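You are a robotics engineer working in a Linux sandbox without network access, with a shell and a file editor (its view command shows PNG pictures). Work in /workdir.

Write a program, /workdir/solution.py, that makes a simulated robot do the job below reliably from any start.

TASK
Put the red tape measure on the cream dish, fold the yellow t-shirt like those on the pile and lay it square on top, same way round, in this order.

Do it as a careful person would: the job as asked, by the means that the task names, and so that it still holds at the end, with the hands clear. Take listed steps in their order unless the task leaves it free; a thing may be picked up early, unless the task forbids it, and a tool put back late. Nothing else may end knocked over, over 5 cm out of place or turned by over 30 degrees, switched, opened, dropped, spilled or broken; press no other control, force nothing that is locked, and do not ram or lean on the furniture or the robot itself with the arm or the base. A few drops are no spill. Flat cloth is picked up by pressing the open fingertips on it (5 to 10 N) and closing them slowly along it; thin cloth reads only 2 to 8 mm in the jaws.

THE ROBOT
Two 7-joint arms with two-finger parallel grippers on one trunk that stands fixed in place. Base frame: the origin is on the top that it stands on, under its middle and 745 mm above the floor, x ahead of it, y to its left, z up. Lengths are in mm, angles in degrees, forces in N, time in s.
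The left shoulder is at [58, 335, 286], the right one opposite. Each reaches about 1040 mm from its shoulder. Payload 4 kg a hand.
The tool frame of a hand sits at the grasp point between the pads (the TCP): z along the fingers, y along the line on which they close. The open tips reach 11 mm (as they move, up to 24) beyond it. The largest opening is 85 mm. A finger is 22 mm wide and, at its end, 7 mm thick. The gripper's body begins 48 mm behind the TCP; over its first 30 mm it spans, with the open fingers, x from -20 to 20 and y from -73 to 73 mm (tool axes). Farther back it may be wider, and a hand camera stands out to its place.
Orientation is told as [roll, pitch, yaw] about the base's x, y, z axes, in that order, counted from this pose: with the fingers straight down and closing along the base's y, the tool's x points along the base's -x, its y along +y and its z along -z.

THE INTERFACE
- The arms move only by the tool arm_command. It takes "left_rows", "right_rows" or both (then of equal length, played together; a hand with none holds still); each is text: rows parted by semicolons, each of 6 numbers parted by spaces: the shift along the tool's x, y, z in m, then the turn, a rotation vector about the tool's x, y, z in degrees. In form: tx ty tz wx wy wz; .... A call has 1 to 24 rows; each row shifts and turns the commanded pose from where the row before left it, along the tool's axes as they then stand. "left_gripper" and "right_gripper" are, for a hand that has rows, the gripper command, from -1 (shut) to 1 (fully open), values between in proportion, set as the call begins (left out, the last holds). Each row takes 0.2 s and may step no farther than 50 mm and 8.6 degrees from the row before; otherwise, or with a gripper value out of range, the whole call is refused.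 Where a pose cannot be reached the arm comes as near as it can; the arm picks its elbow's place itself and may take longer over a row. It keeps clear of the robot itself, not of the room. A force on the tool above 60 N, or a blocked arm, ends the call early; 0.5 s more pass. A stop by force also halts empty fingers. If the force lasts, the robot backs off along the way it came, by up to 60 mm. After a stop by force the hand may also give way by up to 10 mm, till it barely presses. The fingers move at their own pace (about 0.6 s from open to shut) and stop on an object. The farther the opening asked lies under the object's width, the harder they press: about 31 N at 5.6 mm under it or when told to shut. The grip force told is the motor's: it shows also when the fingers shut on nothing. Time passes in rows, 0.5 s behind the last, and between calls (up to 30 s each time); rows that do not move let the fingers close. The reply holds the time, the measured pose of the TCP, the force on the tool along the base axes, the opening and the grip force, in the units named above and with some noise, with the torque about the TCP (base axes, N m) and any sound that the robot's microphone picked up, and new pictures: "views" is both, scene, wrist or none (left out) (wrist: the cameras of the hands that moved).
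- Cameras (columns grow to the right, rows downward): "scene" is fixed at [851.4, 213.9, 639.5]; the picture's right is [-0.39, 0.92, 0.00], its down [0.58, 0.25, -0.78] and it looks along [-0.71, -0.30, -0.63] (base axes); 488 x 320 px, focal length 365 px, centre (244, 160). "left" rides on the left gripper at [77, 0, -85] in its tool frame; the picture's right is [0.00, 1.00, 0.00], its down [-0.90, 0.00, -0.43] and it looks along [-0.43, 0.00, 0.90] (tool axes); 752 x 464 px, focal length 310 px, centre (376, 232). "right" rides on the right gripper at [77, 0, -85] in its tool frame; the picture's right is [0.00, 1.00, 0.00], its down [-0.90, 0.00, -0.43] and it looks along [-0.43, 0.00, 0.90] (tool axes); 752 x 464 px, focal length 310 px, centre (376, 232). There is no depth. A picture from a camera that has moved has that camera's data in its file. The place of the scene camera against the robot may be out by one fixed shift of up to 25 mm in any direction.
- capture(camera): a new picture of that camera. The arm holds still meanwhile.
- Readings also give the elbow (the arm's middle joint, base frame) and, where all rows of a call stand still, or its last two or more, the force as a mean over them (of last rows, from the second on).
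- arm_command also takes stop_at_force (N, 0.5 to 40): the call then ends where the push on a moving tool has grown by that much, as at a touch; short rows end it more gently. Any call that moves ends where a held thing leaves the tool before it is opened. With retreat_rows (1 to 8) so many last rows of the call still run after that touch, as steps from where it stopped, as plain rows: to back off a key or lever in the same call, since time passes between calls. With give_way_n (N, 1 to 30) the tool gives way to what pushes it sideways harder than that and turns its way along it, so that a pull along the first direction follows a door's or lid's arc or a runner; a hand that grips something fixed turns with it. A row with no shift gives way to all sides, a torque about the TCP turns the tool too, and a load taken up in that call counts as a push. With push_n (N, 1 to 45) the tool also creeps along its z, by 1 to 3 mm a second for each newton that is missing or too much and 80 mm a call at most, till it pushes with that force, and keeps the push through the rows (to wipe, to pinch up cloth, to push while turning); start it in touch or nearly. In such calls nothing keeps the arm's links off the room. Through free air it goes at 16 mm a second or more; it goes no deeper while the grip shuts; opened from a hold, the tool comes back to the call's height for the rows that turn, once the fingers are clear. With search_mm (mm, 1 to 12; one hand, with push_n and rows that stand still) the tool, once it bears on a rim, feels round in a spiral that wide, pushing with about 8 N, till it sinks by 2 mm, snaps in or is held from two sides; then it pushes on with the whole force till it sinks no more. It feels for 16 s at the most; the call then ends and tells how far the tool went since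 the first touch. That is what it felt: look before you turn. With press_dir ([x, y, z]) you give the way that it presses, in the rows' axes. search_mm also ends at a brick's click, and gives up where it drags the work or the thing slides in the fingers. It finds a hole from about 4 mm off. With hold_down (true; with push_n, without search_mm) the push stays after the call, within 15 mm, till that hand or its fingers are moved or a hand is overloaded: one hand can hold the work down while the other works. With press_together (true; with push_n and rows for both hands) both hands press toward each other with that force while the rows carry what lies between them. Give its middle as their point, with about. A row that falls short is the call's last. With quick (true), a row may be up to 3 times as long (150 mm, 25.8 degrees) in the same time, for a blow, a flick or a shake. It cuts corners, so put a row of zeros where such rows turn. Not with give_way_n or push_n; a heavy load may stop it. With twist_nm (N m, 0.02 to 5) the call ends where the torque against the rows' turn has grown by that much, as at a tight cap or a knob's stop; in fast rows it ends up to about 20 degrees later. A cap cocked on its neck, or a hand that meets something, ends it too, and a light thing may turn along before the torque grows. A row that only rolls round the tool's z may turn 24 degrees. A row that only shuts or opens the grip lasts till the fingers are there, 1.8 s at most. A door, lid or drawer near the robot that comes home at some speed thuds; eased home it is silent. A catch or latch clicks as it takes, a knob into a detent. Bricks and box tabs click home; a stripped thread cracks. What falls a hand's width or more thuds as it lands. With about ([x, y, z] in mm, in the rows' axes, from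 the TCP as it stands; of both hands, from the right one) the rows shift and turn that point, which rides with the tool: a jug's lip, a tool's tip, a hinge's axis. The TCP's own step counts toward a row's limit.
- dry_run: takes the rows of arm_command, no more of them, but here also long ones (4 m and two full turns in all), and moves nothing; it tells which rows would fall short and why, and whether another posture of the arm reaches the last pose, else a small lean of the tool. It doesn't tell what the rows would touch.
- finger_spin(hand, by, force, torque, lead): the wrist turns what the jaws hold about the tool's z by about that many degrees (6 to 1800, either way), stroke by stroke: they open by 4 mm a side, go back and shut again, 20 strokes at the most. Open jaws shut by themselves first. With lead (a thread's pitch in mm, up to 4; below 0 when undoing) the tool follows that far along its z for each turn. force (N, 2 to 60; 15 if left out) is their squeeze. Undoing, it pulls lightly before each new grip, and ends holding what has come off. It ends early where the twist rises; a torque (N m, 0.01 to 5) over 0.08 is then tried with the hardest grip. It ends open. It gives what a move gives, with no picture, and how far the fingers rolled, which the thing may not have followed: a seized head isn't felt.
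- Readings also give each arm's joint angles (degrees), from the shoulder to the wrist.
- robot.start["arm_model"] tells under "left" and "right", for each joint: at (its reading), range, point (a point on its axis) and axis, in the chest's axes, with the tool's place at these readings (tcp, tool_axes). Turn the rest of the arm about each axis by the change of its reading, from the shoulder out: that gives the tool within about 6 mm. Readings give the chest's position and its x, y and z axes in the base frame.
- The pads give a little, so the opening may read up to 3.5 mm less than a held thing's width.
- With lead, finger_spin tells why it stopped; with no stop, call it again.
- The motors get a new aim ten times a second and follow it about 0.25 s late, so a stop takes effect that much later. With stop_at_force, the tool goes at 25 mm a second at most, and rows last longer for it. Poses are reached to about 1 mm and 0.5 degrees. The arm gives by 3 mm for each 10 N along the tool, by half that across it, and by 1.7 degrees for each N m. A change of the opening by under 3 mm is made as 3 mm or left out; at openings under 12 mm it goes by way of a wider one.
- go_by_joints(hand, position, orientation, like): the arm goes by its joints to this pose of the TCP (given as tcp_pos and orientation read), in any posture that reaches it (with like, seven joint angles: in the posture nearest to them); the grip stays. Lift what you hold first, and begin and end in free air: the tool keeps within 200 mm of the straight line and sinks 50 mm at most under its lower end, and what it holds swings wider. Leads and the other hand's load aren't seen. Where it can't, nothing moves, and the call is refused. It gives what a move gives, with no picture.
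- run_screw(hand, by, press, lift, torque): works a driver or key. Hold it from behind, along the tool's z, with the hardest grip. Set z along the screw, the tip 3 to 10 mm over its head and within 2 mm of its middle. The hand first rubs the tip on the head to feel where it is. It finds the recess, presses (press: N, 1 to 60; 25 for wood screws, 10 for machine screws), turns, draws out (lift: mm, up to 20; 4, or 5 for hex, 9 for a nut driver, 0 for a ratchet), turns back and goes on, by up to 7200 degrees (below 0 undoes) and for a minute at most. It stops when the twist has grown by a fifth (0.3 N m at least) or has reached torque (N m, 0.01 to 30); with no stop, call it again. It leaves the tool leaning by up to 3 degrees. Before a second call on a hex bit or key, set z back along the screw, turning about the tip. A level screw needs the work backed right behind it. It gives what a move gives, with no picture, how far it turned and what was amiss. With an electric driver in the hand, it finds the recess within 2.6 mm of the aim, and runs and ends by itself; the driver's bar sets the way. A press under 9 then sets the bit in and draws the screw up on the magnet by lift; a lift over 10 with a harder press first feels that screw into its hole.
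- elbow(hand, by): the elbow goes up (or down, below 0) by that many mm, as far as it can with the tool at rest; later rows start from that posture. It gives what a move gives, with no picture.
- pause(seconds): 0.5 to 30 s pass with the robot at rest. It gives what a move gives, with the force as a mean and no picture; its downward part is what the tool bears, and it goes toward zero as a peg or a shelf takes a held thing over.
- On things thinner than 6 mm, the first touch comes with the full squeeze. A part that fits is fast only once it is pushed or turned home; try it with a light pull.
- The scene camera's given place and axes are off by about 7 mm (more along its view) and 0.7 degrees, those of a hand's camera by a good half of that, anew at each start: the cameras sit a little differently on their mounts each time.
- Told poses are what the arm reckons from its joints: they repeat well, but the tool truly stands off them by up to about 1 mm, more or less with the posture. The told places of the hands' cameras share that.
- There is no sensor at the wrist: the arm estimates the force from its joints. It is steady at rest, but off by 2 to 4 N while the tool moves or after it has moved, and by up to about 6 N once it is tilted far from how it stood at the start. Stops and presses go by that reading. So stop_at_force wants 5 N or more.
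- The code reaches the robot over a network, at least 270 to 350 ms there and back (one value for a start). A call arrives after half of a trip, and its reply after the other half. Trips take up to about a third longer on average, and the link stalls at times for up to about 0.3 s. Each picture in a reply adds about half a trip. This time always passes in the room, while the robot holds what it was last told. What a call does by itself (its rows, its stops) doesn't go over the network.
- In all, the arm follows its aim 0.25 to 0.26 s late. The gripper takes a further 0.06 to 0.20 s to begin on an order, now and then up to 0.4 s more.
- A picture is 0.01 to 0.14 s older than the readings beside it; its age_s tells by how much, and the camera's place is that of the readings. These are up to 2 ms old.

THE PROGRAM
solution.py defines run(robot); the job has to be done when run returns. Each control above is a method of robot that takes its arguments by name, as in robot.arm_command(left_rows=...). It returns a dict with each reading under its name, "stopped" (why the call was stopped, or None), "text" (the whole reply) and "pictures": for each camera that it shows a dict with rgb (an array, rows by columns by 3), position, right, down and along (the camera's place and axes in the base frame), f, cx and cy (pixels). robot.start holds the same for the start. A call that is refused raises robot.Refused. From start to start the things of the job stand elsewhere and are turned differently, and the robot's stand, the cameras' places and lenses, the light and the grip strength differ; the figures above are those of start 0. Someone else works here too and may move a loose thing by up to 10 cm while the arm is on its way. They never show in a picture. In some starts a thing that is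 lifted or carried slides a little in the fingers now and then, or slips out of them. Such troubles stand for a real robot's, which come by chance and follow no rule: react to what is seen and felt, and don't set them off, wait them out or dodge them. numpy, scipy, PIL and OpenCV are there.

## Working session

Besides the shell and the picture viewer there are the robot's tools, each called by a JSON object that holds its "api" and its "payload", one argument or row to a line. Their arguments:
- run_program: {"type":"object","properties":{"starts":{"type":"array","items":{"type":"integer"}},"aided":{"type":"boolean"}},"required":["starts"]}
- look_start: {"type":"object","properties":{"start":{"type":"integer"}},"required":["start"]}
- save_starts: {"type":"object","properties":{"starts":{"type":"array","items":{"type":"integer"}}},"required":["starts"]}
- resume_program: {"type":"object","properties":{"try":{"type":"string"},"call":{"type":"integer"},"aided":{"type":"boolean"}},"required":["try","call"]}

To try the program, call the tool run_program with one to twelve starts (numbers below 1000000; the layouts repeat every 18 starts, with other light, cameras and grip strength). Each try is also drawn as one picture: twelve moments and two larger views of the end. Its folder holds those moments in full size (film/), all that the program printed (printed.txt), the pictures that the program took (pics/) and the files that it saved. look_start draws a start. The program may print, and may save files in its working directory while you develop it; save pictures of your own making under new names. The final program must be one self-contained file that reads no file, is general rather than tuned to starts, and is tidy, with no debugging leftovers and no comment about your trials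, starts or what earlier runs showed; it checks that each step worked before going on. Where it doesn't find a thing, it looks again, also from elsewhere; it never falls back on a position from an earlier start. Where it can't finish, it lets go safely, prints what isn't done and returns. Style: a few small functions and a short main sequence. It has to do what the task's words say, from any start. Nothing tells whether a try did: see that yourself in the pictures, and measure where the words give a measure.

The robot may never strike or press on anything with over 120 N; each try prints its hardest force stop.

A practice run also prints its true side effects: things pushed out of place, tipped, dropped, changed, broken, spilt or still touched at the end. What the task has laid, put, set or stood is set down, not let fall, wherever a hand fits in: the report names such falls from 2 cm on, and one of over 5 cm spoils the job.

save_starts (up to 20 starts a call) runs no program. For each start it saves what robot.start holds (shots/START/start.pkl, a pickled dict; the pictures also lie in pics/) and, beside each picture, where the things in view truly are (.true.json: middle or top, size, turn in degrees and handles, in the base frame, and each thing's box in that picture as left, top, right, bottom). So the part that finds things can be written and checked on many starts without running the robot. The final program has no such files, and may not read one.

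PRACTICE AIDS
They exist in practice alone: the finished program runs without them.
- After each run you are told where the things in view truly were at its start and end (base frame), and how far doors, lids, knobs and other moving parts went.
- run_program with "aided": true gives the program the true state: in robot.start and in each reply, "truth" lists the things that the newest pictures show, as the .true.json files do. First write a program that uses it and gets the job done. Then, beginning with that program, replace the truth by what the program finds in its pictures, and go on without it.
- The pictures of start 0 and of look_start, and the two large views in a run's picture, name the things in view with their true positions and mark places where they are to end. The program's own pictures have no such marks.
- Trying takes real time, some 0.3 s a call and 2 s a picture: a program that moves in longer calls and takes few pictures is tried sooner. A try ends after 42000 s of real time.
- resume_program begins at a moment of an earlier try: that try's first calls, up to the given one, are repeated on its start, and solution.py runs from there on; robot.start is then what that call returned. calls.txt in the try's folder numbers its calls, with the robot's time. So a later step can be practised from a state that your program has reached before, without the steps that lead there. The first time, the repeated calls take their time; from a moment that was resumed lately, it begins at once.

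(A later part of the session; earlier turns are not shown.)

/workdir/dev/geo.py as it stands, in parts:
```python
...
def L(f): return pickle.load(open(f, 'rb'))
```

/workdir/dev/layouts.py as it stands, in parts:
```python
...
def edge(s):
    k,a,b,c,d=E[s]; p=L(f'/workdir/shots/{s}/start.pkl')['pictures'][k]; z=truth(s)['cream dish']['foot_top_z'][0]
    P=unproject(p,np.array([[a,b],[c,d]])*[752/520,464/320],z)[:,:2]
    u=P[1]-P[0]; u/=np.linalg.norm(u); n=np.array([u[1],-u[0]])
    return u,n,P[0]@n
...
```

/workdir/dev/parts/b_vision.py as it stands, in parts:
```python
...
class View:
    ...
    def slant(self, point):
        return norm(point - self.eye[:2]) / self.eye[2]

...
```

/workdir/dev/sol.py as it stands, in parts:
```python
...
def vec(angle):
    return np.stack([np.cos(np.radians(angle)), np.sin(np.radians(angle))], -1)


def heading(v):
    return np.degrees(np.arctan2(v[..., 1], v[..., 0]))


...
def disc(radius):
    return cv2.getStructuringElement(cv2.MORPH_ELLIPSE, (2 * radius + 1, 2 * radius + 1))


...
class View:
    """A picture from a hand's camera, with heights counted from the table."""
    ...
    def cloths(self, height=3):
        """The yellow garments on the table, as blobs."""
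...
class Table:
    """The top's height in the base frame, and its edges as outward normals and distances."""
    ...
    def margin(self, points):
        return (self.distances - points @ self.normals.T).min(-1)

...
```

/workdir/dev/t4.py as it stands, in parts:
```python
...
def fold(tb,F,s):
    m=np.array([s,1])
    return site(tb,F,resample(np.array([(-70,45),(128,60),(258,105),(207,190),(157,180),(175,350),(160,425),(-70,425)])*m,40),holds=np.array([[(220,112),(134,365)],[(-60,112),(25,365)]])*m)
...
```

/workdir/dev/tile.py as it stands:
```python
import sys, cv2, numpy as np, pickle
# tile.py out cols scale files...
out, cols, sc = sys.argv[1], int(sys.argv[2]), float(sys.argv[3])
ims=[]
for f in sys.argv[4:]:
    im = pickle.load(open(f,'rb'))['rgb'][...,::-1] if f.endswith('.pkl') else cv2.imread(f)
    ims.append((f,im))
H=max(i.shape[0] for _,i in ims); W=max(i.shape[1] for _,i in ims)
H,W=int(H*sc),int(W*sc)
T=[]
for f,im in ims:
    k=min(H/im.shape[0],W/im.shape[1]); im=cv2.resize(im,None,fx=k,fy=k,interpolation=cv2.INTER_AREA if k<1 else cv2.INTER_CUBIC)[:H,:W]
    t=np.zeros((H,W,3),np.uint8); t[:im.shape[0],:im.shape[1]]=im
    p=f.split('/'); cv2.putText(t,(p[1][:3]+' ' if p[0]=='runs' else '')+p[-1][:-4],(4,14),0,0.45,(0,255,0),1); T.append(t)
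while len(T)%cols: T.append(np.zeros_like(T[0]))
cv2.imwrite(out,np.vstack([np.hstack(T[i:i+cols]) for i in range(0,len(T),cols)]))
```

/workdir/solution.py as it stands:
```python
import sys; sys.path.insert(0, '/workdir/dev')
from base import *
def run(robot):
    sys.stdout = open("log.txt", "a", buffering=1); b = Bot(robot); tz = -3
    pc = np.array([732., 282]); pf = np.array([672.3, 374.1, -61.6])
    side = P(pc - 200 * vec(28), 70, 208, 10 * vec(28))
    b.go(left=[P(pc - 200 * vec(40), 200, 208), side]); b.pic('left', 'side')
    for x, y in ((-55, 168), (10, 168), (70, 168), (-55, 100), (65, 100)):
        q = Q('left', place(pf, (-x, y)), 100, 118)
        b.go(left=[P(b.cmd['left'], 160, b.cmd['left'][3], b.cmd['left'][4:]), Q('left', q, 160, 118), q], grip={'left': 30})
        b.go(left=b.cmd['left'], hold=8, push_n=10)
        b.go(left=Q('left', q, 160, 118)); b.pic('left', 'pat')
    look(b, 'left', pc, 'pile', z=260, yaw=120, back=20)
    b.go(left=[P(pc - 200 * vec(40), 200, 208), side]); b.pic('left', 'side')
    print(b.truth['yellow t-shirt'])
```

View /workdir/dev/v.png

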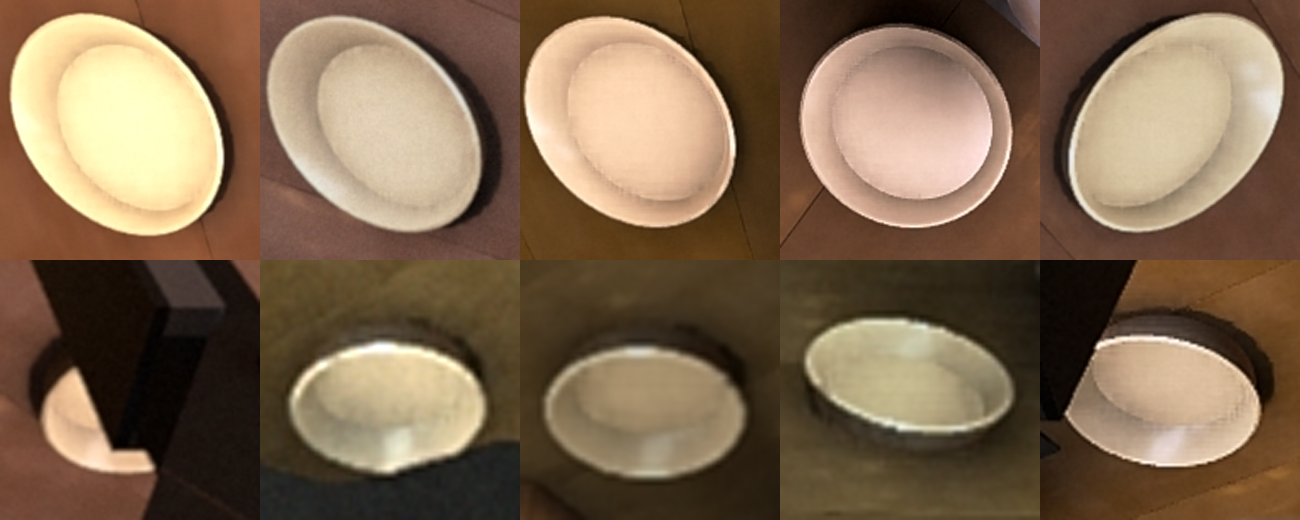

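```bash
cd /workdir
cat runs/008_start6/solution.py; cut -c1-230 runs/008_start6/log.txt | head -30; grep -h "joint" runs/008*/log.txt | cut -c1-300 | head; python3 -c "
import sys; sys.path.insert(0,'dev')
from geo import *
for s in range(18):
    r=L(f'shots/{s}/start.pkl'); print(s,*[np.round(r[h+k]).astype(int).tolist() for h in ('left','right') for k in ('_tcp_pos','_joint angles')])
"
```

```text
import sys; sys.path.insert(0, '/workdir/dev')
from base import *
def run(robot):
    s = quiet(); b = Bot(robot)
    def show(): print('    ', *(f"{h} sw {swivel(b, h):.0f} {np.round(b.last[h + '_joint angles'])}" for h in HANDS))
    def unwind(h):
        q = b.cmd[h]; W = q[:3] - 310 * axes(q)[:, 2]; j = b.last[h + '_joint angles']
        like = [-SIDE[h] * ang(W[:2] - SH[h]), 0, 0, j[3], 0, j[5], j[6]]
        try:
            b.last = robot.go_by_joints(hand=h, position=q[:3].tolist(), orientation=Rot.from_matrix(axes(q) @ DOWN).as_euler('xyz', degrees=True).tolist(), like=like)
            b.log('joints', [h]); show()
        except robot.Refused as e: print('refused', e)
    for c, p in robot.start['pictures'].items(): pickle.dump(dict(p, truth=b.truth), open(f'p00_start_{c[0]}.pkl', 'wb'))
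    for l, r in (((450, 250, 90), (380, -250, -90)), ((380, 300, 180), (380, -300, -180)), ((400, 330, 270), (330, -250, -270))):
        b.go(left=P(l, 430, l[2]), right=P(r, 430, r[2])); show()
        b.pic('left', 'sv'); b.pic('right', 'sv')
    for h in HANDS: unwind(h)
    if s == 6:
        b.go(left=P((389, 440), 180, 85)); show()
        a = b.cmd['left']; e = P((434, 57), 281, 220)
        for i in range(1, 18): b.go(left=a + (e - a) * i / 17); show()
        unwind('left')
    for name in ('red tape measure', 'cream dish', 'folded yellow t-shirt', 'yellow t-shirt'):
        c = np.array(b.truth[name]['centre'][:2]); h = 'left' if c[1] > 0 and name != 'yellow t-shirt' else 'right'
        if np.linalg.norm(b.cmd[other(h)][:2] - c) < 400: park(b, other(h))
        yaw = ang(SH[h] - c) if np.linalg.norm(c) > 300 else ang(-c)
        look(b, h, c, name.split()[0], z=230, back=60, yaw=yaw); show()
[    2    2.9] go l: [450, 250, 430, 90, 0, 0] z=430.4 F=[-0.2, 1.3, -2.2] w=85.0 r: [379, -250, 430, -90, 0, 0] z=430.0 F=[-0.8, 1.8, -0.2] w=85.0 
     left sw 28 [143. -21. 108.  72.  20. 101.  60.] right sw -1 [31.  2. 18. 82. -1. 96. 77.]
    pic 1 sv [[256, -123, -2], [221, -179, -2], [199, -215, 2], [293, -49, -2], [156, -195, -2]] 0.24 70.0
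    pic 2 sv [[256, -123, -2], [221, -179, -2], [199, -215, 2], [293, -49, -2], [156, -195, -2]] 0.24 70.0
[    6    7.0] go l: [380, 301, 430, 180, 0, 0] z=430.3 F=[0.3, -0.5, -1.2] w=85.0 r: [380, -299, 429, -180, 0, 0] z=429.3 F=[-1.3, 1.5, 2.2] w=85.0 
     left sw -5 [124.   1. 123.  84.  -1.  96.  -1.] right sw -0 [26.  0. 22. 84. -0. 96. -5.]
    pic 3 sv [[256, -123, -2], [221, -179, -2], [199, -215, 2], [293, -49, -2], [156, -195, -2]] 0.24 70.0
    pic 4 sv [[256, -123, -2], [221, -179, -2], [199, -215, 2], [293, -49, -2], [156, -195, -2]] 0.24 70.0
[    9   11.0] go l: [400, 331, 430, 270, 0, 0] z=430.4 F=[-1.3, -0.9, -1.2] w=85.0 r: [329, -250, 429, -270, 0, 0] z=429.4 F=[0.7, 0.7, -1.4] w=85.0 
     left sw 1 [128.  -4. 128.  82.   3.  96. -90.] right sw 2 [  28.   -5.   10.   88.    1.   96. -108.]
    pic 5 sv [[256, -123, -2], [221, -179, -2], [199, -215, 2], [293, -49, -2], [156, -195, -2]] 0.24 70.0
    pic 6 sv [[256, -123, -2], [221, -179, -2], [199, -215, 2], [293, -49, -2], [156, -195, -2]] 0.24 70.0
[   15   18.8] joints l: [400, 330, 430, 270, 0, 0] z=430.2 F=[-1.2, 0.7, -1.8] w=85.0 
     left sw -1 [  6.   4.   7.  80.  -0.  96. -89.] right sw 2 [  28.   -5.   11.   88.    1.   96. -108.]
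[   16   20.5] joints r: [330, -250, 429, -270, 0, 0] z=429.3 F=[-0.1, 0.2, -1.3] w=85.0 
     left sw -1 [  6.   4.   7.  80.  -0.  96. -89.] right sw 0 [  18.   -4.    2.   88.    0.   96. -106.]
[   19   26.0] go l: [389, 440, 179, 85, 0, 0] z=179.0 F=[-0.1, 0.2, -1.0] w=85.0 
     left sw 2 [-23.  15.  -6. 115.   2.  50. 112.] right sw 0 [  18.   -4.    2.   88.    0.   96. -106.]
[   20   27.0] go l: [391, 418, 186, 93, 0, 0] z=186.0 F=[-0.4, 1.7, -1.9] w=85.0 
     left sw 2 [-19.  14.  -5. 116.   2.  50. 100.] right sw 0 [  18.   -4.    2.   88.    0.   96. -106.]
[   21   28.2] go l: [394, 395, 191, 101, 0, 0] z=191.3 F=[-1.1, 1.4, -1.2] w=85.0 
     left sw 0 [-12.  13.  -1. 115.   0.  52.  90.] right sw 0 [  18.   -4.    2.   88.    0.   96. -106.]
[   21   29.2] go l: [397, 372, 197, 109, 0, 0] z=197.1 F=[-1.0, 0.8, -2.3] w=85.0 
     left sw -1 [ -4.  12.   4. 115.  -1.  53.  80.] right sw 0 [  18.   -4.    2.   88.    0.   96. -106.]
[   22   30.2] go l: [399, 350, 204, 117, 0, 0] z=203.6 F=[-0.7, 0.9, -3.2] w=85.0 
     left sw -2 [  4.  12.   9. 114.  -2.  54.  69.] right sw 0 [  18.   -4.    2.   88.    0.   96. -106.]
[   23   31.3] go l: [402, 327, 208, 125, 0, 0] z=208.4 F=[-0.8, -0.3, -1.5] w=85.0 
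     left sw -3 [ 11.  11.  13. 114.  -3.  55.  58.] right sw 0 [  18.   -4.    2.   88.    0.   96. -106.]
[   23   32.3] go l: [404, 304, 214, 133, 0, 0] z=214.5 F=[-0.9, 0.8, -2.6] w=85.0 
     left sw -4 [ 18.  11.  17. 113.  -4.  56.  48.] right sw 0 [  18.   -4.    2.   88.    0.   96. -106.]
[   12   14.2] joints l: [400, 330, 430, 270, 0, 0] z=430.3 F=[0.9, -0.2, -0.7] w=85.3 
[   13   16.9] joints r: [330, -250, 430, -270, 0, 0] z=429.8 F=[0.1, 0.4, 0.8] w=85.3 
[   12   14.4] joints l: [400, 330, 429, 270, 0, 0] z=429.3 F=[-2.1, 1.0, 1.9] w=85.2 
[   14   16.8] joints r: [330, -250, 430, -270, 0, 0] z=430.5 F=[1.1, 0.0, 0.5] w=85.2 
[   12   14.0] joints l: [400, 330, 430, 270, 0, 0] z=430.2 F=[1.8, -0.3, -0.9] w=85.3 
[   13   16.3] joints r: [330, -250, 430, -270, 0, 0] z=429.9 F=[1.6, 0.0, 0.0] w=85.3 
[   11   13.4] joints l: [400, 330, 430, 270, 0, 0] z=430.2 F=[-0.4, -1.0, -2.5] w=85.2 
[   13   17.0] joints r: [329, -250, 430, -270, 0, 0] z=430.1 F=[2.1, -0.4, -0.5] w=85.2 
[   15   19.8] joints l: [400, 330, 430, 270, 0, 0] z=429.9 F=[-0.2, 1.8, -0.3] w=85.2 
[   16   21.3] joints r: [330, -250, 430, -270, 0, 0] z=430.2 F=[2.6, -1.3, -0.4] w=85.2 
0 [495, 225, 272] [-17, 28, -48, 86, 21, 75, 147] [426, -172, 327] [-15, 20, -54, 88, 16, 81, 141]
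1 [410, 207, 345] [-35, 25, -80, 89, 25, 87, 134] [433, -155, 353] [-6, 18, -44, 81, 13, 85, 142]
2 [497, 332, 291] [45, 32, 75, 89, -31, 84, -149] [444, -119, 316] [6, 21, -34, 82, 12, 80, 140]
3 [541, 46, 310] [21, 37, -20, 55, 12, 89, 142] [499, -391, 267] [34, 30, 66, 90, -28, 78, -144]
4 [459, 428, 312] [7, 15, 28, 90, -7, 77, -159] [376, -11, 261] [44, 22, -2, 88, 1, 70, 134]
5 [365, 91, 335] [22, 12, -19, 89, 4, 80, 138] [536, -371, 281] [32, 34, 65, 82, -31, 84, -147]
6 [474, 378, 304] [122, -45, 84, 90, 45, 94, 143] [376, -8, 267] [44, 21, -1, 87, 0, 71, 134]
7 [428, 168, 312] [5, 15, -24, 90, 6, 77, 150] [433, -153, 286] [-4, 20, -40, 91, 13, 74, 142]
8 [481, 404, 342] [17, 18, 38, 82, -11, 84, -159] [372, -55, 297] [34, 16, -9, 90, 3, 74, 136]
9 [431, 330, 356] [124, -43, 73, 90, 41, 102, 133] [447, -107, 300] [10, 22, -30, 83, 11, 78, 140]
10 [425, 175, 265] [-15, 22, -53, 96, 19, 71, 138] [434, -151, 355] [-5, 19, -43, 80, 13, 86, 142]
11 [445, 114, 257] [5, 24, -35, 90, 15, 70, 137] [484, -246, 260] [-31, 37, -72, 90, 36, 79, 135]
12 [581, 385, 260] [25, 40, 61, 74, -35, 85, -147] [434, -152, 256] [-1, 21, -36, 95, 13, 68, 142]
13 [497, 382, 261] [30, 26, 55, 92, -22, 74, -151] [374, -37, 316] [38, 17, -6, 85, 2, 78, 135]
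14 [412, 488, 316] [3, 12, 34, 93, -7, 77, -148] [375, -24, 284] [42, 19, -2, 88, 1, 73, 135]
15 [429, 458, 252] [7, 16, 33, 101, -9, 66, -151] [375, 36, 326] [50, 24, 2, 73, -1, 84, 132]
16 [468, 589, 259] [-16, 27, 26, 83, -12, 73, -137] [376, 8, 317] [47, 21, 0, 78, 0, 80, 133]
17 [365, 91, 337] [23, 12, -18, 89, 4, 80, 138] [438, -322, 272] [-51, 41, -91, 98, 41, 84, 135]
```

```bash
cd /workdir && cat > dev/t6.py <<'EOF'
import sys, glob, time; sys.path.insert(0,'/workdir/dev')
from sol import *
from geo import L, truth
import layouts
def tab(s):
    tb=Table()
    if s<17:
        u,n,d=layouts.edge(s); tb.normals=vec(heading(n)+np.arange(0,360,90)); tb.distances=np.array([d,1000,750-d,max(-u@np.array([60,-333])+70,0)])
    else:
        tb.normals=vec(-6+np.arange(0,360,90)); tb.distances=np.array([666,440,60,790])
    return tb
for d in sorted(glob.glob('runs/00[78]*')):
    s=int(d.split('start')[1]); tb=tab(s%18); out=[]
    for cam in 'lr':
        C=[];W=[]
        for f in glob.glob(d+f'/p0[1-7]*_{cam}.pkl'):
            v=View(L(f),tb); m=np.zeros(v.clear.shape,bool)
            for o,i,w in v.cloths(): m|=i
            rgb=cv2.GaussianBlur(v.rgb.astype(np.float32),(0,0),1.3)
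            C.append(rgb[m]); W.append(rgb[v.clear&(tb.margin(v.ground)>20)&(cv2.dilate(m.astype(np.uint8),disc(8))==0)])
        if not C: continue
        C,W=np.vstack(C),np.vstack(W); Y=lambda a:np.minimum(a[:,0],a[:,1])-a[:,2]; k=lambda a:np.median(2*np.log(a[:,1]+3)-np.log(a[:,2]+3))
        out.append(f"cloth {np.median(C,0).astype(int)} Y{np.percentile(Y(C),[10,50]).astype(int)} k{k(C):.1f} wood {np.median(W,0).astype(int)} Y{np.percentile(Y(W),[50,95]).astype(int)} k{k(W):.1f}")
    print(s,' | '.join(out))
EOF
python3 dev/t6.py; python3 dev/tile.py dev/v.png 3 0.6 runs/008_start11/p0[1-6]*.pkl runs/008_start7/p0[1-6]*.pkl
```

```text
24 cloth [189 124  26] Y[61 97] k6.3 wood [80 56 40] Y[15 19] k4.4
42 cloth [220 143  52] Y[49 89] k5.9 wood [117  76  65] Y[11 15] k4.5
6 cloth [180 108  38] Y[40 67] k5.7 wood [83 61 40] Y[20 25] k4.6
60 cloth [179 123  34] Y[59 88] k6.1 wood [80 62 22] Y[40 52] k5.2
78 cloth [170 119  43] Y[46 75] k5.8 wood [82 57 32] Y[25 32] k4.7
96 cloth [201 128  31] Y[62 95] k6.2 wood [87 64 34] Y[30 39] k4.8
0 cloth [148  91  35] Y[30 55] k5.5 wood [82 50 41] Y[ 8 12] k4.2 | cloth [191 138  49] Y[59 89] k6.0 wood [101  69  57] Y[12 16] k4.5
1 cloth [170 110  28] Y[33 81] k6.0 wood [87 56 38] Y[17 22] k4.4 | cloth [178 135  23] Y[ 65 111] k6.6 wood [95 69 40] Y[28 40] k4.8
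10 cloth [194 124  54] Y[29 67] k5.6 wood [102  65  44] Y[20 26] k4.6 | cloth [248 159  63] Y[66 95] k6.0 wood [130  78  49] Y[28 38] k4.9
11 cloth [187 133  42] Y[57 86] k5.9 wood [82 59 23] Y[35 48] k5.0 | cloth [182 118  41] Y[53 76] k5.8 wood [90 59 23] Y[34 46] k5.0
13 cloth [201 122  27] Y[38 94] k6.2 wood [116  74  55] Y[17 31] k4.6 | cloth [184 125  44] Y[55 81] k5.9 wood [100  70  60] Y[ 9 14] k4.4
15 cloth [140  96  26] Y[33 70] k5.9 wood [69 55 29] Y[24 30] k4.6 | cloth [200 148  50] Y[70 98] k6.1 wood [97 78 45] Y[32 38] k4.9
17 cloth [231 201  65] Y[ 94 130] k6.4 wood [132 113  55] Y[57 68] k5.4 | cloth [224 147  39] Y[ 66 106] k6.3 wood [119  89  51] Y[38 49] k5.1
3 cloth [151  96  14] Y[27 80] k6.3 wood [93 53 33] Y[19 25] k4.5 | cloth [197 135  32] Y[ 65 101] k6.3 wood [121  72  45] Y[26 50] k4.8
4 cloth [220 149  40] Y[ 60 105] k6.2 wood [109  73  59] Y[12 32] k4.5 | cloth [189 130  31] Y[67 97] k6.2 wood [107  72  55] Y[16 21] k4.6
5 cloth [160  98  26] Y[28 70] k5.8 wood [83 53 38] Y[14 20] k4.3 | cloth [204 130  39] Y[48 89] k6.0 wood [103  65  49] Y[15 20] k4.5
6 cloth [196 118  41] Y[42 73] k5.8 wood [90 66 44] Y[21 28] k4.6 | cloth [177 115  35] Y[58 79] k5.9 wood [81 63 37] Y[25 32] k4.7
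7 cloth [159 114  47] Y[48 65] k5.6 wood [102  73  39] Y[31 40] k4.9 | cloth [197 134  54] Y[59 79] k5.8 wood [113  74  38] Y[35 44] k5.0
```

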